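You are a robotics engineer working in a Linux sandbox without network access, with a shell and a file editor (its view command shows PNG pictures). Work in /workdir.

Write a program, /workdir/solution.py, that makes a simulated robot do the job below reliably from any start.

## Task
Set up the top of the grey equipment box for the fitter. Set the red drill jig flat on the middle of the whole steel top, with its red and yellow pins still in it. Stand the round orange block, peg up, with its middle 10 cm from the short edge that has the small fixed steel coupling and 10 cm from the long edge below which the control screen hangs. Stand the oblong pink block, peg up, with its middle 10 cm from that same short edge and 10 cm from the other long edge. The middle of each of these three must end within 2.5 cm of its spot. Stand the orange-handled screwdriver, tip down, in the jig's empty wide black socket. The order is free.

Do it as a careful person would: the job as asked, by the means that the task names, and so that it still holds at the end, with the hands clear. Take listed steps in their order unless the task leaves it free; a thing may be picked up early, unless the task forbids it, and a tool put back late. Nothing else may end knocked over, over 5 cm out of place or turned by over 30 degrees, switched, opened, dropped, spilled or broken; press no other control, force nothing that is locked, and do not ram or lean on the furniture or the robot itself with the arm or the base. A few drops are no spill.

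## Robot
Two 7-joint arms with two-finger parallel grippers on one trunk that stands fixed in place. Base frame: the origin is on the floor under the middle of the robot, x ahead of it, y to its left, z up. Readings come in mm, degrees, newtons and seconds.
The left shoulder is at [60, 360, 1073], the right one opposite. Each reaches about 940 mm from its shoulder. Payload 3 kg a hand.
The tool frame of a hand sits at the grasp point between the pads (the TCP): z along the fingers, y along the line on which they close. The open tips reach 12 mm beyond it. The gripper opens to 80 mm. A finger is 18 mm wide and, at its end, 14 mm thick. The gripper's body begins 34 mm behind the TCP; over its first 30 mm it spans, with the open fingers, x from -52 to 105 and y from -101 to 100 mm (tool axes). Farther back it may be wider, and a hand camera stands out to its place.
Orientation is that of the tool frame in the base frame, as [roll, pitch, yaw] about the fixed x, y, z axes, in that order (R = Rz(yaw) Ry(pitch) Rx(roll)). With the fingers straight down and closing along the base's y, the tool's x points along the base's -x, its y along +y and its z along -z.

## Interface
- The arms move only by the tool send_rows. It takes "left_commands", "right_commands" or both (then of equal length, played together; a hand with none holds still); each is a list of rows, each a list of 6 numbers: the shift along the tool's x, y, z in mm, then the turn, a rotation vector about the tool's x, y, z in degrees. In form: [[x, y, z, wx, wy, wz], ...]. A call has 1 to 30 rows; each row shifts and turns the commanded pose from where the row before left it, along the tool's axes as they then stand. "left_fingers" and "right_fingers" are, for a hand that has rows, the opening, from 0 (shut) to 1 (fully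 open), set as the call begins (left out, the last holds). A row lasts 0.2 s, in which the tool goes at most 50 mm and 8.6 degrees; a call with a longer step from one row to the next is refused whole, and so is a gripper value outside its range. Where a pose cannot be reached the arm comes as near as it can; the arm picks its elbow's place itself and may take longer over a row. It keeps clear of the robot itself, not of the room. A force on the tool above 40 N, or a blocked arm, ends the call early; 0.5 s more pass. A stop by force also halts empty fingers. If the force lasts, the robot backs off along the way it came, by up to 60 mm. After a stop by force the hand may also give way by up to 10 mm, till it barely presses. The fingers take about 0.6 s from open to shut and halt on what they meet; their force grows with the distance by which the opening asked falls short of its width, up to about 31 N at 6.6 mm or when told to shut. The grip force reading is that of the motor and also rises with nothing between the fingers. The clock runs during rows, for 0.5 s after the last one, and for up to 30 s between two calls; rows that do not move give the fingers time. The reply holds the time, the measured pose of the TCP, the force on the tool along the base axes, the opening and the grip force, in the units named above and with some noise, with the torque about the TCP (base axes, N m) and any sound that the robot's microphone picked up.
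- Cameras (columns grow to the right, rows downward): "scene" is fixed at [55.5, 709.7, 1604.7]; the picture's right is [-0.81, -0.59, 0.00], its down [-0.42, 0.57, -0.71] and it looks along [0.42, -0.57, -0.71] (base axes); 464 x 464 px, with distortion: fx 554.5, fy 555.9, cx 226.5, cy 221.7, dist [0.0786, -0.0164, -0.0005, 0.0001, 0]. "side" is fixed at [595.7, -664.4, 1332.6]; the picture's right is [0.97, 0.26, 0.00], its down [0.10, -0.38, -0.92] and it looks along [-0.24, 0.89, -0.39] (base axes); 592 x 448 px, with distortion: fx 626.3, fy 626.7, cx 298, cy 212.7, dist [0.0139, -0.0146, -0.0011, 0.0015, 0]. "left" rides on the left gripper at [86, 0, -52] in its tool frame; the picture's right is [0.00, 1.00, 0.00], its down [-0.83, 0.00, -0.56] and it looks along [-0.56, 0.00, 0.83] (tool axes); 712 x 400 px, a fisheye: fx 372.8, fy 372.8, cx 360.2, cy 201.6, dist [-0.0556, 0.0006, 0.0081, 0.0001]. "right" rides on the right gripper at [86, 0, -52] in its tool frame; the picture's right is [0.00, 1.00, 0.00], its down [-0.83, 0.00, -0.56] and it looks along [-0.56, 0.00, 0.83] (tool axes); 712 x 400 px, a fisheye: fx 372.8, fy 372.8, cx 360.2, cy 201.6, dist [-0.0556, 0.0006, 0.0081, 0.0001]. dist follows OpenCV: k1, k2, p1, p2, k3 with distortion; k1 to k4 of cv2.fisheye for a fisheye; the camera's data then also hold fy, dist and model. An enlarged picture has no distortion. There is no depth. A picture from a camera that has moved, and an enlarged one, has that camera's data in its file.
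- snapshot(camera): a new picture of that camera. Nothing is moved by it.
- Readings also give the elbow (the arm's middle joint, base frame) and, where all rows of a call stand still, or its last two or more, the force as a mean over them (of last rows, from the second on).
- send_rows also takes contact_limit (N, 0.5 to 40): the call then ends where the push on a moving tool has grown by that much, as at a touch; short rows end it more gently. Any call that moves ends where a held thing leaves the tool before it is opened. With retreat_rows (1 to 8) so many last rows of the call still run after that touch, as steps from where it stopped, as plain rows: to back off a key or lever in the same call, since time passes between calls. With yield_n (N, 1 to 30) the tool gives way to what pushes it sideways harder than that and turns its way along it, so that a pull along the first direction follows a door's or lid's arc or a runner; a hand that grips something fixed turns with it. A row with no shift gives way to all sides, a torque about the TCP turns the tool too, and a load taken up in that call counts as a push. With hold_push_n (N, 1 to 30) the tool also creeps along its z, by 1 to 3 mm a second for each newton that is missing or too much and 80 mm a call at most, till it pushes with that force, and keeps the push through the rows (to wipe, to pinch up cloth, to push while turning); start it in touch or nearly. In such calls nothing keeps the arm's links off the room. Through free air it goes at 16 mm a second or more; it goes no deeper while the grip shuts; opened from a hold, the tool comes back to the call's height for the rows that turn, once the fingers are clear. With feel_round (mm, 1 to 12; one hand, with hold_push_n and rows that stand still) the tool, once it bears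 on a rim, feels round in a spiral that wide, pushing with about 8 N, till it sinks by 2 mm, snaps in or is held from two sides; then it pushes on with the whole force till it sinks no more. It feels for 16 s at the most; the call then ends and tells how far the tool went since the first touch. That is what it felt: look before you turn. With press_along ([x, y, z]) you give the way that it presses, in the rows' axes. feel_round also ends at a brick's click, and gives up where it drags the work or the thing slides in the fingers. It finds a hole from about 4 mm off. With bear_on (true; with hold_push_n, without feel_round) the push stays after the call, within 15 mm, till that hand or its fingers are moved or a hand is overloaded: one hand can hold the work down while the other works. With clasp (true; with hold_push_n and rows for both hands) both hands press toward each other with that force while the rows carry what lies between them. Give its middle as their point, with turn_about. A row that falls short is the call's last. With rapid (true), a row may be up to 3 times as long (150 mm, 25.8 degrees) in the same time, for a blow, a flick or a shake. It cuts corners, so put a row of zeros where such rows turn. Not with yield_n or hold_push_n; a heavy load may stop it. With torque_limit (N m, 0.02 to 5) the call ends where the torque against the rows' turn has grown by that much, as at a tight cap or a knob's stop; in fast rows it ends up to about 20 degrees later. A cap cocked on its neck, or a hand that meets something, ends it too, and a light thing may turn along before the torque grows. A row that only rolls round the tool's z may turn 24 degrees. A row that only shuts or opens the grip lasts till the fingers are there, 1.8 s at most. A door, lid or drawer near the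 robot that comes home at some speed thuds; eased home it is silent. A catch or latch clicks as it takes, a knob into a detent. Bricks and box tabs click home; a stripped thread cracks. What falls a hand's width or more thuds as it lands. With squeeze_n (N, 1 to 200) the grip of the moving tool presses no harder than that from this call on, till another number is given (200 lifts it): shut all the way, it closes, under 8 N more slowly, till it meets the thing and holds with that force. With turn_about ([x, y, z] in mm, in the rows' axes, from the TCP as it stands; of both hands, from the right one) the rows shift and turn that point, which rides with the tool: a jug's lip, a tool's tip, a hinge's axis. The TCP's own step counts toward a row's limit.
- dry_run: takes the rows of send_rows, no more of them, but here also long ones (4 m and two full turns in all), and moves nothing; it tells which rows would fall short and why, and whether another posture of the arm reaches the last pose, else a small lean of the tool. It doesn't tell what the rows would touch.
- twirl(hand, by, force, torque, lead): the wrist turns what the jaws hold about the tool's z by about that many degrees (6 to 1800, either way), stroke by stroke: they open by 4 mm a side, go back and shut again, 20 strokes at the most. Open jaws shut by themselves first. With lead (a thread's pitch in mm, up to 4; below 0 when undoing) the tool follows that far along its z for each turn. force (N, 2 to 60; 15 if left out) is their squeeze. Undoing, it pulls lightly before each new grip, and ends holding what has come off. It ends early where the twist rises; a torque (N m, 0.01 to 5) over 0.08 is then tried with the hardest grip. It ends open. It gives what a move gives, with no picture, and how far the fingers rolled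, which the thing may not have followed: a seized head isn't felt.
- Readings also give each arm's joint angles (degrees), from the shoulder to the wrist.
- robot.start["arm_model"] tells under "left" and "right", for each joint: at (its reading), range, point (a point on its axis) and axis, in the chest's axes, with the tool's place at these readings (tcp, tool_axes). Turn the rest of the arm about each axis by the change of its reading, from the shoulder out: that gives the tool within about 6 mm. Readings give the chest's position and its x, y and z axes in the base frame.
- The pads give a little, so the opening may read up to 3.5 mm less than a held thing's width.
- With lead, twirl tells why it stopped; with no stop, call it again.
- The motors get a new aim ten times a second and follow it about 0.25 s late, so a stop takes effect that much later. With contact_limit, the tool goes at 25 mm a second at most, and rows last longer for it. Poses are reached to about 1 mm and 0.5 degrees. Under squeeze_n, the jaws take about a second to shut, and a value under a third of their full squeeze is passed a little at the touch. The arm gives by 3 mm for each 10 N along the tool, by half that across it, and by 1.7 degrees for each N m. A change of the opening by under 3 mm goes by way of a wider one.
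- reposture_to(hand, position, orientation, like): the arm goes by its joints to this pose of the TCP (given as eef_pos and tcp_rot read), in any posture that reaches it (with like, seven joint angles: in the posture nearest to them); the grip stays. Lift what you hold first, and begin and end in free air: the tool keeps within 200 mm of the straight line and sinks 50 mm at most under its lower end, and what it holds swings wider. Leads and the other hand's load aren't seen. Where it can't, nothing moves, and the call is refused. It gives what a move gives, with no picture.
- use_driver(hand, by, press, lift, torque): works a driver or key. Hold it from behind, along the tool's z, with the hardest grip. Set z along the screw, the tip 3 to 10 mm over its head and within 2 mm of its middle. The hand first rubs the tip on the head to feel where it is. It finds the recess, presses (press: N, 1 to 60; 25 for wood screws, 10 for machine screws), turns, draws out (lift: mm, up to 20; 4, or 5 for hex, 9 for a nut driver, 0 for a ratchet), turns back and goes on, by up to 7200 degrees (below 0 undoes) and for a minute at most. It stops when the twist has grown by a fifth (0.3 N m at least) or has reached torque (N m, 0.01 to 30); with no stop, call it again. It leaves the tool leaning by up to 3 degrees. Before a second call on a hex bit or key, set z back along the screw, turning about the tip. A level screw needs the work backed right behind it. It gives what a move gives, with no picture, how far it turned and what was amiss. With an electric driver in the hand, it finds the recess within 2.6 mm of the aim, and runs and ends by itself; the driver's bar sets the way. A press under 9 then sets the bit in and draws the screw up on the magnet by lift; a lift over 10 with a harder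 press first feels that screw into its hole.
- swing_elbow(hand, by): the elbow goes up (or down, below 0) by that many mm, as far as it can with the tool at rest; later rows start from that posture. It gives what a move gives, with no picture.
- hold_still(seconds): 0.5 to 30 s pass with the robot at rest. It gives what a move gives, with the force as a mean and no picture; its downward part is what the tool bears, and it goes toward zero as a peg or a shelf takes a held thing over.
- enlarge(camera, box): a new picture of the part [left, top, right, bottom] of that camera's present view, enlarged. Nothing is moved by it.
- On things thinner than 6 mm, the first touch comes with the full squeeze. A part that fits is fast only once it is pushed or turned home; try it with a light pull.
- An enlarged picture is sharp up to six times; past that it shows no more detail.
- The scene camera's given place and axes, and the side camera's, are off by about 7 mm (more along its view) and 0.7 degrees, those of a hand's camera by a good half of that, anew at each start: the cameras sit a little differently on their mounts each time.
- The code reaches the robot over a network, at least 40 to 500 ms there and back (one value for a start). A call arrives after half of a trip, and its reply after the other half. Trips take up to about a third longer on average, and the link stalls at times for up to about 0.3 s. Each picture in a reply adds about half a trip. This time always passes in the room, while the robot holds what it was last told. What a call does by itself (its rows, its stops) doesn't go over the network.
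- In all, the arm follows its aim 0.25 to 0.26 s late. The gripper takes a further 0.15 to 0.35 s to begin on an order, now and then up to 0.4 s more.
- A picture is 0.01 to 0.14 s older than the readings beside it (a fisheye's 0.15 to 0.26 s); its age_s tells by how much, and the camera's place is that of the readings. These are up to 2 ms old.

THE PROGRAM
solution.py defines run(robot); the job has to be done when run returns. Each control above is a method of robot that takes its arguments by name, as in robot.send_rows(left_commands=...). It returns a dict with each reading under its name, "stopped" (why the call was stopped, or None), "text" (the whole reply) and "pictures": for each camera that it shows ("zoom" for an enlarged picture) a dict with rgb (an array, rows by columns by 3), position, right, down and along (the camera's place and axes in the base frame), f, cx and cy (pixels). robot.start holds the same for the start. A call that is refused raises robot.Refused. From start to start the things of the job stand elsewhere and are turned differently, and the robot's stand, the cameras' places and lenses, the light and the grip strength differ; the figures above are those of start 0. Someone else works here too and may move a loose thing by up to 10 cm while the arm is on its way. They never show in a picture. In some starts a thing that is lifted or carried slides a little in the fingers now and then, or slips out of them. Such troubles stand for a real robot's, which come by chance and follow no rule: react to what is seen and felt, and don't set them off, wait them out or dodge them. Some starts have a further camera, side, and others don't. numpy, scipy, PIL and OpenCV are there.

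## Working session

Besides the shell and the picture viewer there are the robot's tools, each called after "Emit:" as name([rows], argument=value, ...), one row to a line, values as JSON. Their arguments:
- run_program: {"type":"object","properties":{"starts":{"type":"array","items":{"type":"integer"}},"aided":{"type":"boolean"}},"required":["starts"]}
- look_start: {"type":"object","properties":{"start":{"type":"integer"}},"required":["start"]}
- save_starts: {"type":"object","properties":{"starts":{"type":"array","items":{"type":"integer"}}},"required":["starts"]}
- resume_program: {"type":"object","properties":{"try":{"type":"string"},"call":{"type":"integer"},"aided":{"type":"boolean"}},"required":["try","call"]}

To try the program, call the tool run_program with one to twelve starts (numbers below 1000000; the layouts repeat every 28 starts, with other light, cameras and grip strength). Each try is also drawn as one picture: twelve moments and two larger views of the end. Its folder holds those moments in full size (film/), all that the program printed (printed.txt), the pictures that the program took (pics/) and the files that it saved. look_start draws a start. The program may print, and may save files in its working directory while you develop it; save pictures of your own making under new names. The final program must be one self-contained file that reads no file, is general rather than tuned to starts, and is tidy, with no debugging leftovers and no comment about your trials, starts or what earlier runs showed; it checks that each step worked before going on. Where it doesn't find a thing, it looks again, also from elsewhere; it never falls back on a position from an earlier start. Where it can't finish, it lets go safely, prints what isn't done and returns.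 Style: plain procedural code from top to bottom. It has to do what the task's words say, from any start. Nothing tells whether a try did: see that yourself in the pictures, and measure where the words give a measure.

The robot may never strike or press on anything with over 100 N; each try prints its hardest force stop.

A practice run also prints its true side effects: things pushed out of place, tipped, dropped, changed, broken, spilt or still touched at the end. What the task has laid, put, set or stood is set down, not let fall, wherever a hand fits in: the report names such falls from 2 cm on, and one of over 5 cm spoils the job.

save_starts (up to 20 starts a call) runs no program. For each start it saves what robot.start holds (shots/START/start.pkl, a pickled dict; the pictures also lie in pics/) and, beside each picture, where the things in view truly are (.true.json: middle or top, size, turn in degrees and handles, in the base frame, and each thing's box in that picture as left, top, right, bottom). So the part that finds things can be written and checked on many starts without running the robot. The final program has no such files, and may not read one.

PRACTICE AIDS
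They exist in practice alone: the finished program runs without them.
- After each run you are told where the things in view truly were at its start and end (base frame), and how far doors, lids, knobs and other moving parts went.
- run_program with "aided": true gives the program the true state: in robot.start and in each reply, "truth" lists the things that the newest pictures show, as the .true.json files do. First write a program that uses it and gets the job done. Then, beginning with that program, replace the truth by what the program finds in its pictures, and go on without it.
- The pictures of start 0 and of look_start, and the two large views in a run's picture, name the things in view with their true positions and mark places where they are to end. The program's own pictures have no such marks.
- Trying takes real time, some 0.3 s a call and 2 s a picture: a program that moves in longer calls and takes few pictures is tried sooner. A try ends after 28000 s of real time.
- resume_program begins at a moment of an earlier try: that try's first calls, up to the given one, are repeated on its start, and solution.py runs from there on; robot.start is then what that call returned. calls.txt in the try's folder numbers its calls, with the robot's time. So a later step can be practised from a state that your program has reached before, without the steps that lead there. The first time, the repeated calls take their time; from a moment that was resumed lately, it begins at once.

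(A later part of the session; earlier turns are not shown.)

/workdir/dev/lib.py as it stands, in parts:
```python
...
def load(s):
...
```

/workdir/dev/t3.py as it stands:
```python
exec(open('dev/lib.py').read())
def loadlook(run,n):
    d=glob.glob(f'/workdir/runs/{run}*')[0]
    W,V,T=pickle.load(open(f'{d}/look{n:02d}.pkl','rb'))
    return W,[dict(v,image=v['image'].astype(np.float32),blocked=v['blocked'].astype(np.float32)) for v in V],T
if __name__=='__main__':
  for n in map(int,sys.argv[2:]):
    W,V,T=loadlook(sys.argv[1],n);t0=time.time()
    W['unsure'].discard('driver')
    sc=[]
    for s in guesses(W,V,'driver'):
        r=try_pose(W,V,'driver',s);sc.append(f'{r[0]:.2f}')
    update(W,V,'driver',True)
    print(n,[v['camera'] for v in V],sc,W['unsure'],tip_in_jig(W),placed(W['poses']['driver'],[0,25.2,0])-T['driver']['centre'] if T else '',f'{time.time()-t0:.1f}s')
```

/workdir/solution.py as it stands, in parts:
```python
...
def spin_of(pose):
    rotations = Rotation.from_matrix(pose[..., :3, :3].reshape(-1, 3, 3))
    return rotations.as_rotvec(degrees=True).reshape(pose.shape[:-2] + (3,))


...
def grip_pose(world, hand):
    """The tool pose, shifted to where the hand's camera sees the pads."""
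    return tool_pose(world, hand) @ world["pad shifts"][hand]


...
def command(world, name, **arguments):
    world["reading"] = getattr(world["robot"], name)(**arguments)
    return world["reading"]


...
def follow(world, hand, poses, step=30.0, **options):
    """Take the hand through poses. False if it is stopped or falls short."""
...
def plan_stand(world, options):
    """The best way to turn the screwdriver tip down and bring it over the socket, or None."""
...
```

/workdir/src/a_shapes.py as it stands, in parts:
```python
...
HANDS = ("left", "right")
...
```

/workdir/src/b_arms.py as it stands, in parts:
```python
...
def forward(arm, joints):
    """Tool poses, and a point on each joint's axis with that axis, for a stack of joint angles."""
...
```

```bash
cd /workdir; cat > dev/lg.sh <<'EOF'
#!/bin/bash
# compact log
sed -E 's/stopped in row ([0-9]+) \((left|right) hand\): the force on the tool changed by as much as was asked; the commanded pose now lies on the row.s line, as far along as ?t?h?e?/touch r\1/; s/; the commanded pose is now the m[a-z ]*//; s/send_rows //; s/ +/ /g; s/\[ /[/g' runs/$1*/log.txt | cut -c1-${2:-200}
EOF
chmod +x dev/lg.sh; dev/lg.sh 012_start45 230; echo; dev/lg.sh 012_start49 230
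```

```text
[60s/152] survey True jig [-0.9 0.9] oblong [-0.2 0.8] round [-1.4 0.9] driver [-1.1 0.7 -3.1] packs [1.6 1.2] height 862.9 pads [array([1.7, 0.7, 2.9]), array([1.2, 0.6, 2.9])] top [602.5 -62.6 862.9] -0.0
[60s/153] PLAN round right h-174 t0 at[428.6 203.9 915.2] c19 lift9 turn-0 to[477.5 -306.6]
[90s/179] look 10 ['round'] True jig:0.84/67 oblong:0.73/35 round:0.86/118 driver:0.58/35 packs:0.80/40 | jig [-1.1 -0.7] oblong [-0.7 -0.3] round [-0.3 -1.2] driver [0.2 -1.6 -3.1] packs [1.9 -1.8]
[102s/188] reach True [0.2 0.5 -0.1] [-0.1 -0.2 -0. ]
[104s/191] fingers right 0 -> 75.5 21.5 [0.1, -0.4, -0.2]
[115s/206] stop right touch r7 [476.3 -305.4 918.7] [0.6, -0.3, 0.2] [-0.03, -0.01, -0.04] 75.0
[116s/207] fingers right 80.0 -> 79.8 0.1 [0.1, 0.7, 0.4]
[120s/215] look 11 ['round'] True jig:0.84/69 oblong:0.73/35 round:0.92/136 driver:0.82/104 packs:0.89/78 | jig [-1. -0.9] oblong [-0.5 -0.4] round [-0.2 -0.6] driver [-0.9 -1. -3.1] packs [-0.1 -1.7]
[120s/217] PLAN jig left h-135 t0 at[713. -17.9 906.5] c22 lift9 turn-0 to[602.5 -62.6]
[132s/231] look 12 ['jig'] True jig:0.97/359 oblong:0.00/0 round:0.79/38 driver:0.83/71 packs:0.74/28 | jig [-0.8 1.3] oblong [-0.5 -0.4] round [-0.7 2. ] driver [-1.3 1.5 -3.1] packs [1.9 -1.7]
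[144s/240] reach True [-0. 0.6 0.7] [0.2 0.2 -0.2]
[146s/243] fingers left 0 -> 26.8 21.2 [1.6, -2.8, 0.3]
[147s/245] follow True left [-0.5 -0.7 4.8] [0. -0.1 -0.1] [25.4, 47.0, 6.6, 71.4, -5.1, 61.9, -102.5] 
[150s/249] follow True left [-2.6 -1.7 -6. ] [0.1 0.4 -0.1] [31.9, 33.2, 7.1, 93.5, -5.0, 53.3, -94.2] 
[151s/251] fingers left 46.0 -> 46.0 0.0 [0.3, -0.4, -0.1]
[154s/257] look 13 ['jig'] True jig:0.97/367 oblong:0.00/0 round:0.79/38 driver:0.87/104 packs:0.63/17 | jig [-1. 1.1] oblong [-0.5 -0.4] round [-0.9 2. ] driver [-1.4 1.4 -3.1] packs [1.9 -1.7]
[154s/260] PLAN oblong left h1 t10 at[767.9 207.6 911.1] c49 lift21 turn-0 to[567.9 -212.4]
[166s/272] look 14 ['oblong'] True jig:0.85/61 oblong:0.87/155 round:0.79/38 driver:0.80/49 packs:0.79/43 | jig [0.2 1.2] oblong [-0.4 1.2] round [-0.7 2.2] driver [-0.2 1.5 -3.1] packs [3.9 6.3]
[166s/272] pick gave up
[166s/275] PLAN oblong left h1 t10 at[768. 209.2 911.1] c51 lift21 turn-0 to[568. -210.8]
[172s/282] look 15 ['oblong'] True jig:0.85/61 oblong:0.91/150 round:0.79/38 driver:0.80/49 packs:0.79/43 | jig [0.3 1.5] oblong [-0.7 1.2] round [-0.7 2.2] driver [-0.2 1.5 -3.1] packs [3.9 6.3]
[183s/291] reach True [-0.6 -0.8 0.5] [0. -0.1 -0.1]
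[185s/294] fingers left 0 -> 70.1 20.6 [0.3, 0.1, 0.7]
[198s/314] stop left touch r15 [568.8 -210.9 914.1] [0.5, -0.1, -1.4] [-0.07, -0.05, 0.01] 70.1
[199s/316] fingers left 80.0 -> 80.0 0.0 [-1.1, 0.1, 0.4]
[203s/322] look 16 ['oblong'] True jig:0.92/135 oblong:0.73/189>0.74/189 round:0.87/93 driver:0.79/53 packs:0.67/20 | jig [0.7 1.9] oblong [-0.6 1.5] round [-0.6 2.5] driver [-0.1 1.6 -3.1] packs [3.9 6.3]
[203s/323] PLAN oblong right h0 t10 at[567.8 -209.5 911.1] c17 lift9 turn0 to[727. -306.6]
[217s/337] look 17 ['oblong'] True jig:0.93/204 oblong:0.76/178>0.77/178 round:0.78/75 driver:0.71/49 packs:0.85/78 | jig [0. -0.2] oblong [-0.8 0.7] round [-0.2 1.6] driver [-1.4 0.1 -3.1] packs [1.9 -1.6]
[217s/337] pick gave up
[217s/338] PLAN oblong right h0 t10 at[567.7 -210.3 911.1] c17 lift9 turn-0 to[727. -306.6]
[221s/344] look 18 ['oblong'] True jig:0.94/204 oblong:0.78/178>0.78/178 round:0.76/77 driver:0.72/50 packs:0.87/79 | jig [0.2 0.3] oblong [-0.4 0.7] round [-0.2 1.8] driver [-1.5 0.1 -3.1] packs [1.9 -1.6]
[233s/353] reach True [-0.3 0.7 0.3] [-0.2 -0.3 -0.4]
[234s/356] fingers right 0 -> 69.8 20.9 [-0.2, -0.4, -0.3]
[241s/365] stop right touch r9 [727.1 -307.4 914. ] [-0.3, -0.1, -2.7] [0.01, -0.04, 0.0] 69.8
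[242s/367] fingers right 80.0 -> 80.0 0.0 [0.4, 0.2, -0.5]
[246s/374] look 19 ['oblong'] True jig:0.86/86 oblong:0.94/181 round:0.64/18 driver:0.67/50 packs:0.88/78 | jig [-0.4 -1. ] oblong [-0.4 0.2] round [-0.2 1.8] driver [-1.4 -0.2 -3.1] packs [-0. -1.5]
[246s/379] plan_stand 19
[246s/379] PLAN driver left h-90 t-20 at[452.7 -90.5 881. ] c19 az-90 lev20 camDN
[262s/393] look 20 ['driver'] True jig:0.96/249 oblong:0.81/42 round:0.79/38 driver:0.93/230 packs:0.23/3 | jig [-0.6 2.2] oblong [-0.9 1. ] round [-1.1 2.3] driver [-1. 2.2 -3.1] packs [2. -1.5]
[275s/403] reach True [0.9 0. -0.2] [0.1 -0. 0.4]
[277s/405] fingers left 0 -> 29.6 21.4 [-1.3, 0.1, 0.9]
[278s/408] look 21 ['driver'] True jig:0.23/3 oblong:0.00/0 round:0.00/0 driver:0.78/93>0.78/95 packs:0.00/0 | jig [-0.6 2.2] oblong [-0.9 1. ] round [-1.1 2.3] driver [-0.1 0.6 -3.1] packs [-0. -1.5]
[278s/409] plan_stand 12
[286s/428] look 22 ['driver'] True jig:0.81/248 oblong:0.79/38 round:0.56/93>0.56/93 driver:0.81/394 packs:0.78/36 | jig [-0.6 2.3] oblong [9.7 -19.3] round [-1.9 1.7] driver [-1.9 0.9 -0.6] tilt90 packs [3.5 11.3]
[286s/428] tip [-161.5 -97.5 57.9] 0.5331630507960115
[286s/428] plan_stand 9
[294s/448] look 23 ['driver'] True jig:0.81/415 oblong:0.33/96>0.33/96 round:0.40/43>0.40/43 driver:0.75/401>0.78/400 packs:0.49/139>0.49/139 | jig [-0.5 1.5] oblong [9.7 -19.3] round [-1.9 1.7] driver [-1. 2.6 -1.4] tilt90 packs 
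[294s/448] tip [-1.1 3.8 58.1] 1.1825233038510938
[294s/448] plan_stand 10
[301s/465] look 24 ['driver'] True jig:0.80/407 oblong:0.45/84>0.69/94 round:0.40/42>0.40/42 driver:0.78/401>0.79/401 packs:0.45/135>0.48/134 | jig [-0.5 1.5] oblong [-1.7 -0.2] round [-1.9 1.7] driver [-2.1 1.1 -0.9] tilt92 packs
[301s/465] tip [-0.6 -3.1 59.7] 1.318329320269585
[301s/466] plan_stand 9
[309s/486] look 25 ['driver'] True jig:0.80/409 oblong:0.74/93 round:0.41/41>0.41/41 driver:0.78/390>0.78/390 packs:0.44/138>0.44/138 | jig [-0.4 1.5] oblong [-1.5 0. ] round [-1.9 1.7] driver [-1.2 3.4 -1.4] tilt90 packs [3.5 11.
[309s/486] tip [1.3 3.3 59.1] 1.6303340945530926
[309s/487] plan_stand 10
[316s/506] look 26 ['driver'] True jig:0.82/410 oblong:0.71/93 round:0.42/42>0.42/42 driver:0.79/401>0.82/401 packs:0.46/141>0.46/141 | jig [-0.5 1.5] oblong [-1.7 -0.3] round [-1.9 1.7] driver [-1.7 1.6 -0.7] tilt92 packs [3.5 11
[316s/506] tip [-1.4 -3.6 60.8] 1.3308804210025675
[316s/507] plan_stand 9
[324s/523] look 27 ['driver'] True jig:0.81/409 oblong:0.73/92 round:0.47/39>0.47/39 driver:0.75/397>0.78/399 packs:0.45/139>0.45/139 | jig [-0.5 1.5] oblong [-1.6 -0.2] round [-1.9 1.7] driver [-1.3 2.8 -0.8] tilt90 packs [3.5 11
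[324s/523] tip [1.2 2.7 58.7] 0.9384960779732461
[324s/524] plan_stand 10
[332s/538] look 28 ['driver'] True jig:0.81/406 oblong:0.72/91 round:0.43/41>0.44/42 driver:0.82/399 packs:0.46/139>0.46/139 | jig [-0.5 1.5] oblong [-1.7 -0.2] round [-1.9 1.7] driver [-1.5 1.9 -0.6] tilt91 packs [3.5 11.3]
[332s/538] tip [-0.8 -1.6 59.9] 0.7947747147041614
[344s/549] stop left touch r10 [612.9 13.1 977. ] [0.0, -0.1, -0.2] [0.01, -0.06, 0.0] 29.2
[344s/549] seat True
[345s/550] fingers left 53.2 -> 53.4 0.1 [-0.7, 0.3, -0.8]
[350s/560] look 29 ['driver'] True jig:0.84/58 oblong:0.77/47 round:0.79/38 driver:0.32/80>0.80/39 packs:0.27/39>0.43/58 | jig [-0.1 2.7] oblong [-1. 1.1] round [-1.1 2.4] driver [-0. 4.9 -3.5] tilt104 packs [3.5 11.3]
[350s/560] tip [0.3 -7.4 -0.1] 14.986088454655278
[357s/571] look 30 ('round', 'jig', 'oblong', 'driver') True jig:0.92/247 oblong:0.93/134 round:0.82/87 driver:0.86/191 packs:0.46/261>0.79/263 | jig [-0.7 0.8] oblong [-0.9 0.7] round [-1.3 1.7] driver [-1.1 0.8 -2.2] tilt104 pac
[357s/571] tip [0.9 -8.5 0.9] 14.215558447340925
[360s/575] END

[59s/139] survey True jig [0.6 -0.1] oblong [0.9 -0.6] round [0.3 -0.5] driver [0.1 -0.1 -0.1] packs [3.4 -0. ] height 865.9 pads [array([0. , 0.2, -0.1]), array([0.7, -0.9, -0.5])] top [503.8 -74.8 865.9] -0.0
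[59s/140] PLAN round right h5 t-10 at[330.9 192.5 922.2] c29 lift9 turn0 to[379.4 -318.8]
[92s/168] look 10 ['round'] True jig:0.84/71 oblong:0.77/38 round:0.93/136 driver:0.63/42>0.63/42 packs:0.86/91 | jig [0.5 0.5] oblong [0.9 0.4] round [-0.5 -1. ] driver [-0.8 -1.5 -0.1] packs [3.5 -1. ]
[104s/177] reach True [0.6 1.3 -0.8] [0. -0.1 -0. ]
[106s/180] fingers right 0 -> 75.2 31.9 [0.3, 0.7, 0.5]
[115s/193] follow True right [-2.5 -2.6 -2.3] [-0.3 0.2 0. ] [16.6, -20.6, -9.7, 161.2, -3.6, 48.9, 5.2] 
[116s/195] stop right touch r3 [381.8 -316.4 932.9] [0.2, 0.3, 0.6] [0.14, -0.09, 0.04] 74.6
[117s/196] fingers right 80.0 -> 80.0 0.1 [0.5, -0.6, -0.4]
[121s/203] look 11 ['round'] True jig:0.84/71 oblong:0.77/38 round:0.88/142 driver:0.85/137 packs:0.87/83 | jig [0.6 0.4] oblong [1.1 0.3] round [0.3 -0.4] driver [0.6 -0.1 -0.1] packs [0.8 -1.4]
[121s/204] PLAN jig left h-45 t0 at[614.6 -26.6 909.5] c22 lift9 turn0 to[503.8 -74.8]
[133s/217] look 12 ['jig'] True jig:0.97/365 oblong:0.17/2 round:0.79/38 driver:0.76/49 packs:0.75/30 | jig [1. -0.2] oblong [1.1 0.3] round [0.3 0.8] driver [0.4 0.3 -0.1] packs [2. 2.9]
[145s/226] reach True [0.7 -0.7 -0.3] [0.4 -0.1 -0. ]
[147s/228] fingers left 0 -> 26.9 32.1 [0.7, -0.4, -0.1]
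[153s/237] stop left touch r11 [504.6 -75.1 909.8] [0.5, 0.5, -7.9] [-0.07, 0.12, -0.09] 26.9
[154s/238] fingers left 50.9 -> 51.0 0.1 [-0.7, 1.0, 0.4]
[158s/245] look 13 ['jig'] True jig:0.97/368 oblong:0.57/13 round:0.82/74 driver:0.91/139 packs:0.55/12 | jig [0.6 0.2] oblong [1.1 0.3] round [0.7 -0.4] driver [0.6 -0. -0.1] packs [2. 2.9]
[158s/245] PLAN oblong right h1 t20 at[677. 198.4 918. ] c29 lift9 turn0 to[635.7 -318.7]
[172s/260] look 14 ['oblong'] True jig:0.69/70 oblong:0.87/144 round:0.41/19 driver:0.73/49 packs:0.76/73 | jig [0.6 1.8] oblong [0.4 -0.5] round [0.7 -0.4] driver [0.3 -0.6 -0.1] packs [2.5 -1.5]
[183s/269] reach True [-0.4 1.1 -0.6] [-0.2 0.2 0.2]
[184s/270] fingers right 0 -> 70.0 32.5 [0.1, -0.5, 2.5]
[196s/288] stop right touch r8 [636.9 -318.8 919. ] [-0.1, -0.4, -2.3] [0.0, -0.01, 0.0] 70.0
[197s/289] fingers right 80.0 -> 80.0 0.1 [-0.4, 0.7, -0.1]
[201s/297] look 15 ['oblong'] True jig:0.82/70 oblong:0.86/150 round:0.45/19 driver:0.72/50 packs:0.74/83 | jig [0.6 1.7] oblong [-1. -0.5] round [0.7 -0.4] driver [0.4 0.1 -0.1] packs [2.5 -1.3]
[201s/301] plan_stand 19
[201s/301] PLAN driver left h-90 t-20 at[354.3 -100.2 884. ] c19 az-90 lev20 camDN
[215s/314] look 16 ['driver'] True jig:0.95/266 oblong:0.82/46 round:0.79/38 driver:0.91/241 packs:0.62/19 | jig [0.7 0.3] oblong [-1.1 -1.2] round [0.2 0.4] driver [0.6 -0.2 -0.1] packs [2.5 -1.3]
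[225s/322] reach True [0.8 -0.4 0.3] [0.1 0.2 0.4]
[227s/324] fingers left 0 -> 29.5 32.4 [-0.3, 0.2, -0.1]
[228s/328] look 17 ['driver'] True jig:0.00/0 oblong:0.00/0 round:0.00/0 driver:0.82/82 packs:0.00/0 | jig [0.7 0.3] oblong [-1.1 -1.2] round [0.2 0.4] driver [0.9 0.3 -0.1] packs [0.5 -1.3]
[228s/328] plan_stand 10
[235s/349] look 18 ['driver'] True jig:0.87/227 oblong:0.83/50 round:0.71/25 driver:0.74/406>0.75/406 packs:0.63/17 | jig [-0.7 2.3] oblong [-0.6 1.1] round [0.2 0.4] driver [-0.2 0.7 1.8] tilt90 packs [2.5 -1.3]
[235s/349] tip [-151. -92.6 61.3] 0.37210028837321507
[235s/349] plan_stand 10
[245s/370] look 19 ['driver'] True jig:0.89/431 oblong:0.61/56>0.61/56 round:0.68/72 driver:0.79/433>0.79/433 packs:0.50/171>0.50/171 | jig [-0.5 2.2] oblong [1.4 -1. ] round [0.9 -4.1] driver [-0.3 1.5 1. ] tilt90 packs [3. -1.4]
[245s/370] tip [-0.4 0.5 58.5] 0.44450419727580964
[259s/381] stop left touch r11 [504.4 -5.2 974.2] [-0.2, 0.1, 0.1] [0.0, 0.0, 0.02] 29.5
[259s/381] seat True
[260s/382] fingers left 53.5 -> 53.8 0.1 [0.5, -0.5, 0.8]
[265s/391] look 20 ['driver'] True jig:0.85/63 oblong:0.81/71 round:0.81/52 driver:0.74/75>0.80/76 packs:0.78/40 | jig [0.4 -0.2] oblong [-1.1 -1.3] round [0.4 0.7] driver [2.9 12. -1.1] tilt93 packs [3. 23.3]
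[265s/391] tip [2. 25.4 -1.2] 5.768652877689797
[265s/393] plan_stand None
[265s/399] NO PLAN (['driver'],)
[277s/414] look 21 ('round', 'jig', 'oblong', 'driver') True jig:0.90/236 oblong:0.92/134 round:0.86/106 driver:0.83/176 packs:0.84/247 | jig [0.4 0.4] oblong [-0.5 -0.4] round [0.2 0.2] driver [0.7 -0.1 0.5] tilt93 packs [2.9 20.
[277s/414] tip [-1.7 0.4 0.2] 3.883225451759351
[280s/418] END
```

```bash
cd /workdir; dev/lg.sh 012_start57 170 | sed -n '1,200p' | grep -v "touch r" | sed -E 's/(oblong|round|packs):[0-9./>]+ //g' | cut -c1-170 | head -90; grep -c "stop " runs/012_start57/log.txt
```

```text
[55s/151] survey True jig [0.8 -0.1] oblong [1.1 -0.3] round [-0.1 -0.2] driver [0.4 0. 0.7] packs [3.8 1. ] height 866.7 pads [array([0.7, 0.3, -0.8]), array([-0.1, -1.2
[55s/153] PLAN round left h14 t0 at[379.9 612.8 919. ] c21 lift9 turn0 to[429.1 101.3]
[82s/175] look 10 ['round'] True jig:0.85/70 driver:0.82/68 | jig [0.6 0.2] oblong [1.1 -0.3] round [-0.4 -0.1] driver [0.6 0.
[92s/184] reach True [0.9 -0. 0.3] [0. -0. -0.1]
[94s/187] fingers left 0 -> 75.6 26.3 [-0.5, 0.2, 0.3]
[106s/204] fingers left 80.0 -> 79.8 0.0 [0.0, 0.0, -0.4]
[109s/212] look 11 ['round'] True jig:0.76/40 driver:0.77/122 | jig [0. -3.4] oblong [1.1 -0.3] round [0.1 -0.3] driver [0.5 -
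[109s/215] PLAN jig left h-46 t0 at[664. 389.6 910.3] c22 lift9 turn-0 to[554.1 345.3]
[119s/226] look 12 ['jig'] True jig:0.97/343 driver:0.74/36 | jig [0.6 0.5] oblong [1.1 -0.3] round [0.1 -0.3] driver [0.5 2. 0.
[131s/236] reach True [-0.7 0.2 0.4] [0.3 0.1 0.4]
[133s/238] fingers left 0 -> 26.9 25.6 [-1.6, -1.7, 0.3]
[139s/247] fingers left 46.0 -> 45.9 0.1 [-0.4, 0.1, 1.5]
[143s/255] look 13 ['jig'] True jig:0.53/344>0.97/342 driver:0.92/133 | jig [0.4 0.2] oblong [1.1 -0.3] round [0.7 -0.9] driver
[143s/256] PLAN oblong left h1 t0 at[720.1 617.7 915. ] c16 lift9 turn0 to[679.1 101.3]
[151s/265] look 14 ['oblong'] True jig:0.76/41 driver:0.74/36 | jig [0.4 -1.1] oblong [0.5 0.7] round [0.7 -0.9] driver [-0. 1
[162s/274] reach True [1.1 0.7 0.1] [0.3 -0.1 -0.4]
[164s/276] fingers left 0 -> 70.0 26.2 [-1.8, 0.1, 1.0]
[177s/294] fingers left 80.0 -> 80.0 0.1 [0.5, 0.9, -0.1]
[181s/300] look 15 ['oblong'] True jig:0.86/76 driver:0.74/36 | jig [0.5 0.1] oblong [0.3 -0.2] round [0.7 -0.9] driver [0.2 2
[181s/305] plan_stand 31
[181s/305] PLAN driver right h90 t27 at[404.3 321.4 884.7] c31 az20 lev27 camUP
[196s/319] look 16 ['driver'] True jig:0.92/224 driver:0.93/226 | jig [-0.6 -0.2] oblong [-0.1 -1.1] round [0.7 -0.9] driver [1
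[206s/328] reach True [-0.2 0.2 -1.1] [0.1 0.1 -0. ]
[208s/330] fingers right 0 -> 29.6 26.2 [-1.0, -0.3, -1.0]
[209s/334] look 17 ['driver'] True jig:0.82/58 driver:0.94/289 | jig [3.5 2.7] oblong [-0.1 -1.1] round [0.7 -0.9] driver [0.4 -0.
[209s/334] plan_stand 20
[216s/344] follow False right [-1. -1.8 32.2] [-8.1 -21.5 20.1] [57.3, 55.4, 32.3, 52.9, -63.8, 94.0, -63.7] 6.0 mm and 5.0 degrees)
right joints allow a turn about the tool's z of: [0.0, -140.0]
chest position: [0.2, 0.2, 1072.9]
chest axes: [[1.0, 0.0, -0.0001], [0.0, 1.0, -0.0001], [0.0001, 0.0001, 1.0]]
[217s/359] look 18 ['driver'] True jig:0.78/417 driver:0.75/510>0.82/630 | jig [0.9 0.7] oblong [-0.1 -1.1] round [-0.6 2.8] dri
[217s/359] tip [-167.6 -67.2 31.9] 20.798561744146145
[217s/359] plan_stand 18
[224s/365] follow False right [134.6 80.5 32.3] [-0.5 -21.8 59.3] [57.3, 55.5, 32.3, 53.0, -63.8, 94.0, -63.6] arm; short by 8.0 mm and 5.0 degrees)
right joints allow a turn about the tool's z of: [0.0, -140.0]
chest position: [0.1, 0.1, 1072.9]
chest axes: [[1.0, 0.0, 0.0], [0.0, 1.0, 0.0], [0.0, 0.0, 1.0]]
[225s/377] look 19 ['driver'] True jig:0.67/442 driver:0.81/503 | jig [1.3 0.2] oblong [-0.1 -1.1] round [-0.6 2.8] driver [0.2 
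[225s/377] tip [-171.2 -66.2 33. ] 21.608259724595655
[225s/377] plan_stand 19
[229s/379] follow False right [136.9 80.9 31.9] [-0.4 -22.6 59.3] [57.3, 55.5, 32.3, 53.0, -63.8, 94.0, -63.6] arm; short by 8.0 mm and 5.0 degrees)
right joints allow a turn about the tool's z of: [0.0, -140.0]
chest position: [0.1, 0.1, 1072.9]
chest axes: [[1.0, 0.0, 0.0], [0.0, 1.0, 0.0], [0.0, 0.0, 1.0]]
[230s/392] look 20 ['driver'] True jig:0.66/434 driver:0.74/507>0.81/626 | jig [1.2 0.2] oblong [-0.1 -1.1] round [-0.7 2.9] dr
[230s/392] tip [-169.2 -67.1 31.9] 20.77835452397943
[230s/392] plan_stand 18
[236s/395] follow False right [136.1 80.4 32.2] [-0.5 -21.7 59.3] [57.3, 55.5, 32.3, 53.0, -63.8, 94.0, -63.6] arm; short by 8.0 mm and 5.0 degrees)
right joints allow a turn about the tool's z of: [0.0, -140.0]
chest position: [0.1, 0.1, 1072.9]
chest axes: [[1.0, 0.0, 0.0], [0.0, 1.0, 0.0], [0.0, 0.0, 1.0]]
[237s/405] look 21 ['driver'] True jig:0.67/443 driver:0.82/503 | jig [1.3 0.2] oblong [-0.1 -1.1] round [-0.7 2.9] driver [0.1 
[237s/405] tip [-171.3 -66.2 33. ] 21.618809589853736
[237s/405] plan_stand 19
[241s/408] follow False right [136.9 80.9 31.9] [-0.4 -22.6 59.3] [57.3, 55.5, 32.3, 53.0, -63.8, 94.0, -63.6] arm; short by 8.0 mm and 5.0 degrees)
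right joints allow a turn about the tool's z of: [0.0, -140.0]
chest position: [0.1, 0.1, 1072.9]
chest axes: [[1.0, 0.0, 0.0], [0.0, 1.0, 0.0], [0.0, 0.0, 1.0]]
[242s/420] look 22 ['driver'] True jig:0.67/433 driver:0.75/507>0.81/630 | jig [1.3 0.2] oblong [-0.1 -1.1] round [-0.5 0.7] dri
[242s/420] tip [-169.2 -67.1 31.9] 20.783699040109074
[242s/420] plan_stand 18
[248s/424] follow False right [136.2 80.3 32.2] [-0.5 -21.8 59.3] [57.3, 55.5, 32.3, 53.0, -63.8, 94.0, -63.6] arm; short by 8.0 mm and 5.0 degrees)
right joints allow a turn about the tool's z of: [0.0, -140.0]
chest position: [0.1, 0.1, 1072.9]
chest axes: [[1.0, 0.0, 0.0], [0.0, 1.0, 0.0], [0.0, 0.0, 1.0]]
[249s/435] look 23 ['driver'] True jig:0.67/443 driver:0.82/503 | jig [1.2 0.2] oblong [-0.1 -1.1] round [-0.5 2.9] driver [0.2 
[249s/435] tip [-171.3 -66.2 33. ] 21.605973096369517
[249s/435] plan_stand 19
[253s/437] follow False right [136.9 80.9 31.9] [-0.4 -22.6 59.3] [57.3, 55.5, 32.3, 53.0, -63.8, 94.0, -63.6] arm; short by 8.0 mm and 5.0 degrees)
right joints allow a turn about the tool's z of: [0.0, -140.0]
chest position: [0.1, 0.1, 1072.9]
chest axes: [[1.0, 0.0, 0.0], [0.0, 1.0, 0.0], [0.0, 0.0, 1.0]]
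[254s/451] look 24 ['driver'] True jig:0.66/434 driver:0.74/506>0.81/627 | jig [1.2 0.2] oblong [-0.1 -1.1] round [-0.8 2.9] dr
[254s/451] tip [-169.3 -67. 31.9] 20.777633437029372
[254s/452] plan_stand 18
[260s/456] follow False right [136.1 80.5 32.2] [-0.5 -21.7 59.3] [57.3, 55.5, 32.3, 53.0, -63.8, 94.0, -63.6] arm; short by 8.0 mm and 5.0 degrees)
right joints allow a turn about the tool's z of: [0.0, -140.0]
chest position: [0.1, 0.1, 1072.9]
chest axes: [[1.0, 0.0, 0.0], [0.0, 1.0, 0.0], [0.0, 0.0, 1.0]]
[262s/466] look 25 ['driver'] True jig:0.68/440 driver:0.82/502 | jig [1.2 0.2] oblong [-0.1 -1.1] round [-0.7 2.7] driver [0.1
[262s/466] tip [-171.3 -66.2 33. ] 21.607632345113224
[271s/474] fingers right 53.6 -> 53.4 0.0 [0.8, 0.4, 0.1]
[275s/481] look 26 ['driver'] True jig:0.95/230 driver:0.92/224 | jig [-0.5 -0.3] oblong [0.2 -1.8] round [-0.7 2.7] driver [1.
[275s/489] plan_stand 29
[275s/489] PLAN driver right h91 t27 at[407. 319.9 884.2] c29 az21 lev27 camUP
[283s/498] look 27 ['driver'] True jig:0.95/230 driver:0.92/224 | jig [-0.5 -0.4] oblong [0.2 -1.8] round [-0.7 2.7] driver [1.
[294s/507] reach True [-1.2 -0.3 1. ] [0.2 0.2 0.2]
[296s/509] fingers right 0 -> 29.5 26.4 [-0.7, -0.3, 0.2]
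[297s/513] look 28 ['driver'] True jig:0.81/53 driver:0.88/178 | jig [3. 2.4] oblong [0.2 -1.8] round [-0.7 2.7] driver [2.5 1. 0.
[297s/513] plan_stand 20
8
```

```bash
cd /workdir; dev/lg.sh 012_start57 250 | grep -E "PLAN|stop|seat|fingers|reach|END|tip" | awk '!/tip \[-1[67]/' | tail -42 | cut -c1-180; grep -n -m3 -i "short" runs/012_start57/calls.txt | cut -c1-600; for s in 56 51 48; do echo == $s;  dev/lg.sh 012_start$s 250 | grep -vE "reach True|fingers" | sed -E 's/ \| .*//' | cut -c1-150 | grep -vE "^\[[0-9s/]+\] look [0-9]+ \['(round|jig|oblong)'\] True"; done; python - <<'EOF'
import pickle
st=pickle.load(open('/workdir/shots/1/start.pkl','rb'));print(st['arm_model']['right']['range'])
EOF
```

```text
[348s/628] fingers right 53.6 -> 53.6 0.0 [0.1, 0.5, -0.4]
[352s/638] PLAN driver right h91 t27 at[407. 319.3 884.5] c29 az21 lev27 camUP
[369s/654] reach True [-0.5 0.3 -0.9] [-0.1 -0. 0.1]
[371s/655] fingers right 0 -> 29.6 26.0 [-1.1, 0.1, 0.4]
[440s/808] stop right touch r25 [406.5 318.9 885.2] [0.9, -0.8, 0.9] [0.22, 0.02, -0.04] 29.6
[442s/809] fingers right 53.6 -> 53.7 0.0 [-0.6, 0.5, -0.7]
[446s/817] PLAN driver right h92 t27 at[407.3 319.5 884.4] c28 az22 lev27 camUP
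[465s/832] reach True [-0.3 -0. -0.1] [-0. 0.2 0.1]
[467s/834] fingers right 0 -> 29.4 25.5 [-0.6, 0.2, 0.0]
[518s/943] fingers right 53.4 -> 53.7 0.1 [0.1, 0.1, -0.8]
[522s/952] PLAN driver right h92 t27 at[407.8 319.8 884.4] c28 az22 lev27 camUP
[541s/969] reach True [-0.8 -1.3 -0.7] [0.1 0.2 -0.3]
[542s/970] fingers right 0 -> 29.5 26.2 [0.7, 0.5, 0.3]
[592s/1080] stop right touch r25 [407.6 321.9 887.5] [-0.4, 0.2, -1.5] [0.02, 0.01, -0.01] 29.2
[594s/1081] fingers right 53.2 -> 53.2 0.1 [0.0, -0.3, -0.6]
[598s/1090] PLAN driver right h94 t27 at[411.1 324.5 884.4] c32 az24 lev27 camUP
[617s/1106] reach True [-0.4 -0.2 -0.2] [0.2 0.1 0.1]
[619s/1108] fingers right 0 -> 29.7 25.7 [0.3, -0.2, -0.9]
[623s/1114] fingers right 53.7 -> 53.6 0.1 [-0.6, 0.6, 0.0]
[627s/1121] PLAN driver right h94 t27 at[411.6 325. 884.4] c33 az24 lev27 camUP
[643s/1135] reach True [0.3 0.1 -0.8] [-0.1 -0.2 -0.2]
[644s/1137] fingers right 0 -> 29.7 25.5 [-1.1, 0.0, 0.1]
[694s/1247] fingers right 53.7 -> 53.5 0.0 [-0.4, -0.1, -0.3]
[698s/1255] PLAN driver right h94 t27 at[412. 324.6 884.7] c32 az24 lev27 camUP
[717s/1271] reach True [-0.6 0.6 -0.2] [-0.2 0.1 -0.1]
[719s/1273] fingers right 0 -> 29.5 25.7 [-0.4, -0.4, 0.2]
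[723s/1280] stop right stopped in row 10 (right hand): the held thing left the tool[408.7 326. 942.5] [-0.7, 1.1, 0.0] [-0.07, -0.08, -0.01] 0.0
[725s/1281] fingers right 44.0 -> 44.3 0.0 [-0.3, 0.0, -0.1]
[728s/1289] PLAN driver right h104 t27 at[412. 320.9 884.7] c25 az34 lev27 camUP
[748s/1305] reach True [0.4 1. -0.8] [0.2 0.2 -0.1]
[750s/1306] fingers right 0 -> 29.4 25.9 [0.6, 0.5, -0.3]
[760s/1331] tip [-117.7 -92.3 52.5] 2.372089720058418
[770s/1350] tip [2.6 -1.4 60.2] 1.038419893765801
[776s/1368] tip [-1. 0.2 59.3] 0.10971965167163376
[790s/1381] stop right touch r7 [534.6 401.3 981.6] [-0.9, 0.2, -1.1] [-0.02, 0.0, 0.02] 29.4
[791s/1394] tip [-1.6 -0. 6.3] 0.13885779888534755
[802s/1403] stop right touch r11 [537.6 401.3 975.1] [-0.1, 0.5, -0.2] [-0.03, 0.0, 0.0] 29.4
[802s/1403] seat True
[803s/1405] fingers right 53.4 -> 53.6 0.1 [-0.1, 0.2, -0.3]
[808s/1412] tip [-7. 3.7 -2. ] 14.32324513848537
[816s/1421] tip [-7.6 3. 0.2] 14.040886851459923
[819s/1425] END
== 56
[56s/113] survey True jig [1. 0.3] oblong [0.9 1. ] round [1.4 0.4] driver [1. 0.5 -0.6] packs [-0.7 0.6] height 865.4 pads [array([0.7, 1.4, 0.2]), a
[56s/114] PLAN round left h-3 t0 at[654.4 -109.6 917.7] c18 lift9 turn0 to[601.5 401.9]
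[108s/162] stop left touch r8 [602.1 400. 918.2] [0.0, -0.6, -0.4] [0.02, -0.03, -0.03] 75.6
[113s/172] PLAN jig right h135 t0 at[370.1 108.7 909. ] c22 lift9 turn0 to[476.5 157.9]
[139s/197] follow True right [0.1 0.3 5. ] [0.3 -0.1 0.1] [44.8, 15.3, 11.9, 124.0, -4.7, 41.5, -75.3] 
[142s/200] follow True right [0.3 0.1 -5.7] [-0.2 0.2 0.2] [42.1, 29.4, 10.3, 100.1, -6.5, 50.8, -79.6] 
[145s/205] stop right touch r12 [476.4 158.1 910.2] [-0.5, 0.1, -8.4] [0.23, -0.11, -0.04] 26.6
[150s/214] PLAN oblong right h-179 t10 at[315.2 -115.5 913.7] c26 lift9 turn-60 to[351.8 401.4]
[178s/249] stop right touch r8 [352.7 402.7 914.6] [-0.1, -0.1, -1.7] [0.02, 0.0, -0.01] 69.7
[183s/259] plan_stand 17
[183s/259] PLAN driver left h-90 t27 at[629.5 183.9 883.4] c17 az90 lev27 camUP
[195s/270] look 16 ['driver'] True jig:0.91/227 oblong:0.65/24 round:0.29/4 driver:0.93/205 packs:0.92/120
[209s/283] look 17 ['driver'] True jig:0.85/58 oblong:0.00/0 round:0.00/0 driver:0.86/182 packs:0.00/0
[209s/284] plan_stand 9
[216s/302] look 18 ['driver'] True jig:0.97/364 oblong:0.86/59 round:0.82/104 driver:0.91/468 packs:0.63/17
[216s/302] tip [152.5 90.9 61.7] 1.31004051728926
[216s/303] plan_stand 9
[223s/318] look 19 ['driver'] True jig:0.96/639 oblong:0.72/58 round:0.81/44 driver:0.87/501 packs:0.94/148
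[223s/318] tip [0.6 -0.1 59.9] 0.17543840572832728
[234s/328] stop left touch r10 [475.6 88.7 972.1] [0.3, 0.0, 0.2] [0.03, 0.05, 0.0] 29.5
[234s/328] seat True
[240s/336] look 20 ['driver'] True jig:0.95/245 oblong:0.76/52 round:0.79/38 driver:0.92/173 packs:0.86/74
[240s/336] tip [1.1 -1.3 1.5] 0.21935217810115984
[247s/345] look 21 ('round', 'jig', 'oblong', 'driver') True jig:0.96/291 oblong:0.85/166 round:0.91/118 driver:0.86/174 packs:0.82/213
[247s/345] tip [0.5 -0.4 -0.3] 0.31097939159519583
[250s/348] END
== 51
[55s/149] survey True jig [1.4 0.2] oblong [2.5 0.5] round [1.4 0.2] driver [1.4 0.4 0. ] packs [4.6 0.8] height 866.0 pads [array([-0.4, 0.1, -0. ]),
[55s/152] PLAN round left h8 t0 at[579.4 360.2 918.3] c18 lift9 turn-0 to[627.9 -151.3]
[106s/204] stop left touch r8 [628.2 -150.9 918.3] [0.3, 0.1, 0.4] [0.03, 0.04, 0.0] 75.2
[110s/219] PLAN jig left h-61 t27 at[862.2 142.3 909.2] c24 lift9 turn0 to[752.2 94. ]
[132s/244] follow True left [0.9 -1.2 4.5] [-0.1 -0.2 0.1] [8.2, 55.2, 6.8, 63.1, 20.1, 45.5, -60.7] 
[138s/253] stop left touch r13 [752.8 94.6 908.1] [1.2, 1.1, -8.9] [-0.02, 0.08, 0.0] 26.6
[143s/267] PLAN oblong left h1 t20 at[918.3 365.5 918.1] c92 lift68 turn-0 to[698.3 -54.5]
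[185s/314] stop left touch r8 [698.2 -56.7 918.2] [0.5, 0.3, -2.2] [-0.01, -0.03, 0.01] 69.8
[189s/323] PLAN oblong right h1 t20 at[707.1 -56.3 914.1] c29 lift21 turn0 to[884.8 -151.2]
[203s/336] pick gave up
[203s/336] PLAN oblong right h-180 t-10 at[747.9 -110.9 922.3] c33 lift9 turn0 to[869.3 -151.3]
[230s/367] stop right touch r8 [870. -152.6 923.1] [0.4, -0.2, -1.0] [-0.06, -0.03, -0.05] 70.0
[235s/380] plan_stand 18
[235s/380] PLAN driver left h-89 t-20 at[603.1 67.6 884.1] c18 az-89 lev19 camDN
[248s/392] look 19 ['driver'] True jig:0.96/240 oblong:0.78/35 round:0.75/30 driver:0.88/230 packs:0.00/0
[263s/405] look 20 ['driver'] True jig:0.00/0 oblong:0.00/0 round:0.00/0 driver:0.82/75 packs:0.00/0
[263s/405] plan_stand 10
[269s/421] look 21 ['driver'] True jig:0.87/323 oblong:0.80/39 round:0.87/124 driver:0.87/304 packs:0.66/25
[269s/421] tip [-152.6 -88.5 61.8] 2.040199061476988
[269s/421] plan_stand 10
[274s/435] look 22 ['driver'] True jig:0.85/357 oblong:0.73/76 round:0.27/72>0.27/72 driver:0.83/339 packs:0.68/110
[274s/435] tip [-2.9 -0.9 62. ] 0.5947876796860796
[274s/436] plan_stand 10
[278s/448] look 23 ['driver'] True jig:0.86/361 oblong:0.72/76 round:0.27/68>0.27/68 driver:0.84/338 packs:0.69/113
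[278s/448] tip [0.9 0.4 59.2] 0.18066613645847732
[287s/457] stop left touch r9 [756.2 163. 973.7] [-0.9, -0.8, -0.5] [0.0, 0.01, -0.02] 29.5
[287s/457] seat True
[293s/467] look 24 ['driver'] True jig:0.83/50 oblong:0.72/57 round:0.80/41 driver:0.68/66>0.83/65 packs:0.19/27
[293s/467] tip [10.4 18.4 1. ] 12.050536183998759
[293s/469] plan_stand None
[293s/472] NO PLAN (['driver'],)
[305s/488] look 25 ('round', 'jig', 'oblong', 'driver') True jig:0.93/229 oblong:0.91/110 round:0.89/91 driver:0.84/161 packs:0.34/195>0.82/200
[305s/488] tip [1.3 0.1 0.1] 4.0468058644284435
[308s/493] END
== 48
[59s/153] survey True jig [0.5 0.7] oblong [1.9 1. ] round [0.3 1. ] driver [0.2 1.2 -2.7] packs [2. -1.1] height 863.3 pads [array([0.5, 0.8, 2.6]), 
[59s/155] PLAN round left h-3 t0 at[537.3 361. 915.6] c18 lift9 turn-0 to[585.8 -153.7]
[111s/205] stop left touch r9 [585.4 -155.2 918.1] [-0.4, -0.3, -2.2] [-0.03, -0.03, -0.04] 75.6
[115s/215] PLAN jig left h-60 t27 at[821.9 142.4 906.5] c24 lift9 turn0 to[710.1 91.6]
[140s/242] follow True left [-0.7 0.6 5.1] [0.2 -0.2 0.1] [8.5, 46.1, 7.0, 79.4, 23.5, 38.4, -64.0] 
[145s/250] stop left touch r12 [707.8 94. 908.4] [-0.8, 0.1, -8.1] [0.02, -0.08, 0.03] 26.6
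[151s/261] PLAN oblong left h1 t10 at[877.3 366. 911.5] c50 lift21 turn0 to[677.3 -74. ]
[184s/301] stop left touch r13 [679.2 -75. 913.5] [0.6, -0.6, -2.4] [0.0, 0.0, 0.02] 70.1
[189s/310] PLAN oblong right h1 t10 at[680.3 -74.4 911.5] c23 lift9 turn-0 to[835.3 -153.7]
[220s/344] stop right touch r3 [836.6 -155.4 923.8] [-0.6, -0.2, -0.3] [-0.08, 0.09, -0.04] 71.2
[224s/356] plan_stand 18
[224s/356] PLAN driver left h-89 t-20 at[561.8 67.7 881.4] c18 az-89 lev20 camDN
[241s/373] look 18 ['driver'] True jig:0.94/248 oblong:0.79/37 round:0.77/33 driver:0.92/229 packs:0.00/0
[250s/382] stop left touch r6 [560.8 68.5 903.5] [0.5, -0.5, 1.3] [0.0, 0.0, 0.01] 44.1
[254s/386] stop left touch r6 [563.7 67.3 902.8] [-0.3, -0.2, 0.2] [0.04, -0.01, -0.01] 44.2
[259s/392] stop left touch r5 [560.2 68.4 903.3] [0.9, -0.4, 0.5] [-0.01, 0.0, 0.0] 44.0
[261s/394] reach False [0. 0.9 -93.9] [0.1 -0. -0.1]
[261s/394] pick gave up
[261s/399] plan_stand 21
[261s/399] PLAN driver right h90 t27 at[561.6 68.7 881.2] c21 az-20 lev27 camUP
[274s/412] look 19 ['driver'] True jig:0.93/204 oblong:0.62/16 round:0.38/6 driver:0.13/196>0.89/225 packs:0.79/98
[274s/412] pick gave up
[274s/416] plan_stand 21
[274s/416] PLAN driver left h-91 t-20 at[577.5 127.1 881.4] c21 az-91 lev20 camDN
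[288s/429] look 20 ['driver'] True jig:0.95/226 oblong:0.79/37 round:0.75/30 driver:0.89/226 packs:0.00/0
[301s/442] look 21 ['driver'] True jig:0.78/36 oblong:0.00/0 round:0.00/0 driver:0.90/97 packs:0.00/0
[301s/443] plan_stand 11
[307s/461] look 22 ['driver'] True jig:0.86/332 oblong:0.68/40 round:0.73/34 driver:0.87/558 packs:0.51/62>0.78/57
[307s/461] tip [-133.1 -28.1 58.1] 0.2875460252727667
[307s/461] plan_stand 9
[315s/476] look 23 ['driver'] True jig:0.86/531 oblong:0.29/58>0.38/74 round:0.41/39>0.41/39 driver:0.87/565 packs:0.49/75>0.49/75
[315s/476] tip [-0.5 -1.5 59.9] 0.4469863483733949
[326s/487] stop left touch r12 [710.3 161.9 973. ] [0.6, -0.4, -0.5] [0.02, 0.0, -0.03] 29.3
[326s/487] seat True
[332s/499] look 24 ['driver'] True jig:0.81/49 oblong:0.19/62>0.19/62 round:0.65/45 driver:0.83/85 packs:0.71/25
[332s/499] tip [4.3 8.7 -0.2] 5.99531880411575
[332s/500] PLAN oblong right h-14 t10 at[816.8 -140.9 911.5] c13 lift9 turn0 to[835.3 -153.5]
[344s/512] pick gave up
[350s/523] look 26 ('round', 'jig', 'oblong', 'driver') True jig:0.96/255 oblong:0.94/154 round:0.87/114 driver:0.89/164 packs:0.77/166
[350s/523] tip [0.3 -2.3 0.3] 0.19246649358199514
[353s/526] END
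[[-164.0, 164.0], [-99.0, 99.0], [-164.0, 164.0], [6.0, 174.0], [-164.0, 164.0], [-33.0, 179.0], [-209.0, 119.0]]
```

```bash
cd /workdir; grep -n -E "^ *(10[0-9]|11[0-9]|12[0-9])\b" runs/012_start57/calls.txt | cut -c1-200 | sed -n '8,30p'; cat > /tmp/s.py <<'EOF'
exec(open('dev/t3.py').read().split("if __name__")[0])
W,V,T=loadlook('012_start57',18)
for h in HANDS:
    q=np.array([W['reading'][h+'_joint angles']]);print(h,q,forward(W['arms'][h],q)[1][0][[1,3,5,6]],W['reading'][h+'_elbow'],W['reading'][h+'_eef_pos'])
print([v['camera'] for v in V])
EOF
python /tmp/s.py; ls runs/012_start57/film
```

```text
107:107 194.9 s send_rows
108:108 196.1 s hold_still
109:109 196.2 s snapshot
110:110 196.6 s snapshot
111:111 197.8 s send_rows
112:112 198.7 s send_rows
113:113 199.6 s send_rows
114:114 203.1 s send_rows
115:115 206.4 s send_rows
116:116 208.2 s send_rows
117:117 209.4 s hold_still
118:118 209.6 s snapshot
119:119 216.1 s send_rows
120:120 217.3 s hold_still
121:121 217.4 s snapshot
122:122 217.7 s enlarge
123:123 218.0 s snapshot
124:124 218.3 s snapshot
125:125 218.6 s enlarge
126:126 218.9 s snapshot
127:127 219.2 s enlarge
128:128 223.9 s send_rows
129:129 225.1 s hold_still
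left [[-24.6 -21.9  -8.9 112.6   1.7  89.3 -94.9]] [[  60.1   360.1  1072.9 ]
 [  16.39  354.17 1396.5 ]
 [ 337.66  566.89 1472.54]
 [ 416.24  606.56 1365.58]] [15.9, 351.8, 1397.5] [420.2, 599.0, 1265.6]
right [[ 57.3  55.5  32.3  53.  -63.8  94.  -63.6]] [[  60.1  -359.9  1072.9 ]
 [ 185.06  -83.68 1194.42]
 [ 268.06  300.05 1183.55]
 [ 342.49  350.61 1078.21]] [183.0, -81.5, 1193.9] [399.4, 319.7, 1002.9]
['scene', 'right', 'left', 'side']
00_0s.png
01_133s.png
02_237s.png
03_377s.png
04_432s.png
05_504s.png
06_565s.png
07_653s.png
08_666s.png
09_685s.png
10_770s.png
11_819s.png
```

View /workdir/runs/012_start57/film.png

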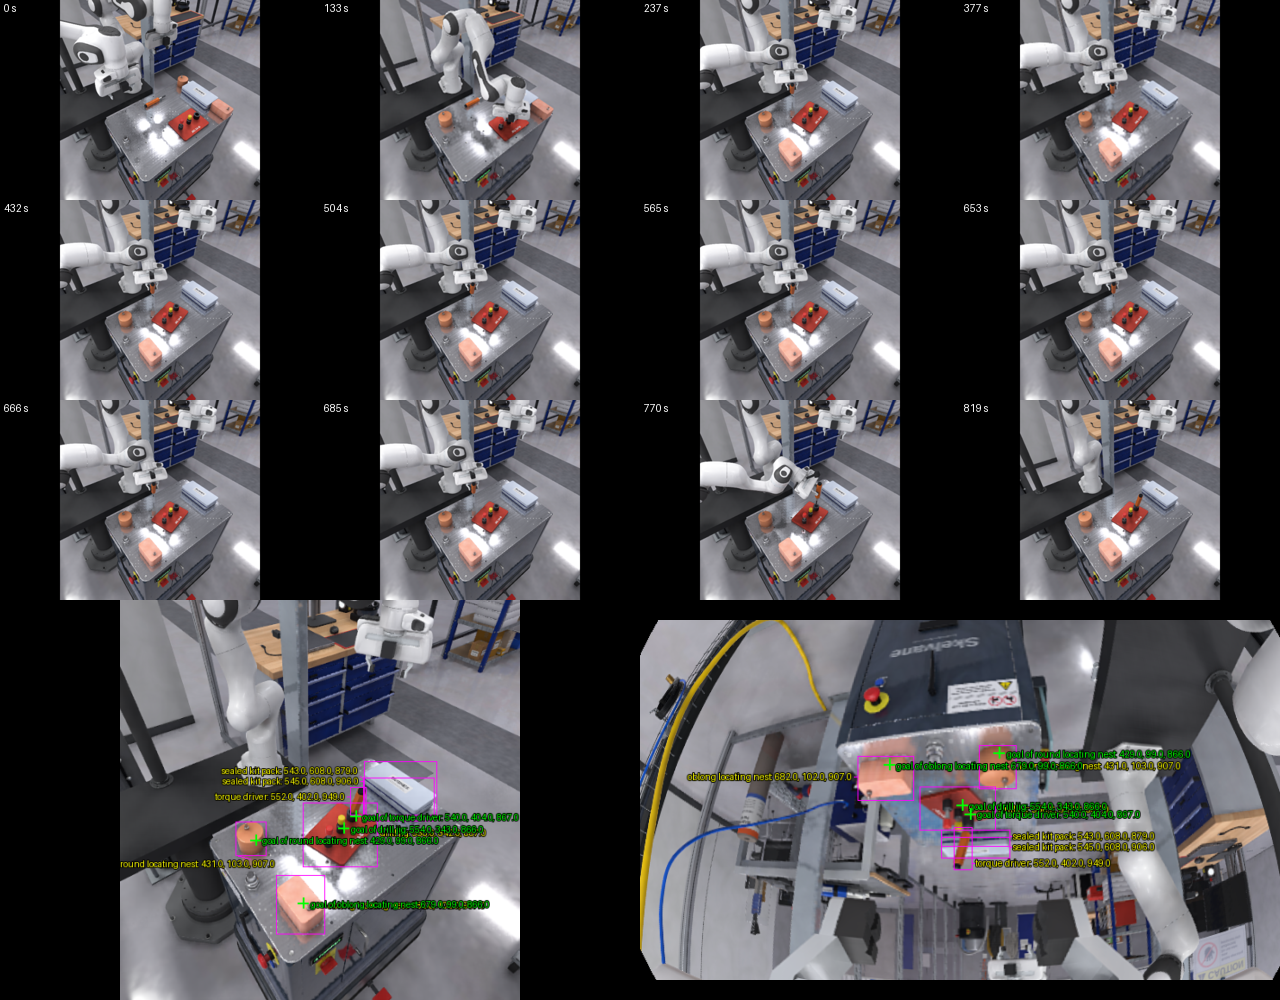

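```bash
cd /workdir; cat > dev/ex5.py <<'EOF'
def run(robot):
    import pickle
    np.set_printoptions(precision=1,suppress=True,linewidth=200)
    W=pickle.load(open('/workdir/runs/012_start57/look17.pkl','rb'))[0];W['robot']=robot;W['reading']=robot.start;h='right'
    joints = np.array([W["reading"][h + "_joint angles"]], float)
    plan = plan_stand(W, {h: (grip_pose(W, h)[None], joints, np.zeros(1))})
    def dry(way):
        tools=np.array([grip_pose(W,h),*way])@np.linalg.inv(W['pad shifts'][h]);steps=np.linalg.inv(tools[:-1]) @ tools[1:]
        r=robot.dry_run(right_commands=np.c_[steps[:, :3, 3], spin_of(steps)].tolist());return r
    r=dry([*plan['turning'],*plan['crossing']]);print({k:(v if k!='pictures' else 0) for k,v in r.items()})
    r=dry(plan['turning'][:3]);print(r['text'])
    follow(W,h,plan['turning']);print(W['reading']['text'])
    for pl,tag in (([300,650,1266],'a'),([200,800,1200],'b')):
        command(W,'reposture_to',hand='left',position=pl,orientation=W['reading']['left_tcp_rot']);print(W['reading']['left_joint angles'],W['reading']['left_elbow'])
        print(dry([plan['turning'][-1],*plan['crossing']])['text'])
        break
EOF
cat src/*.py dev/ex5.py > solution.py
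```

```text
(no output)
```

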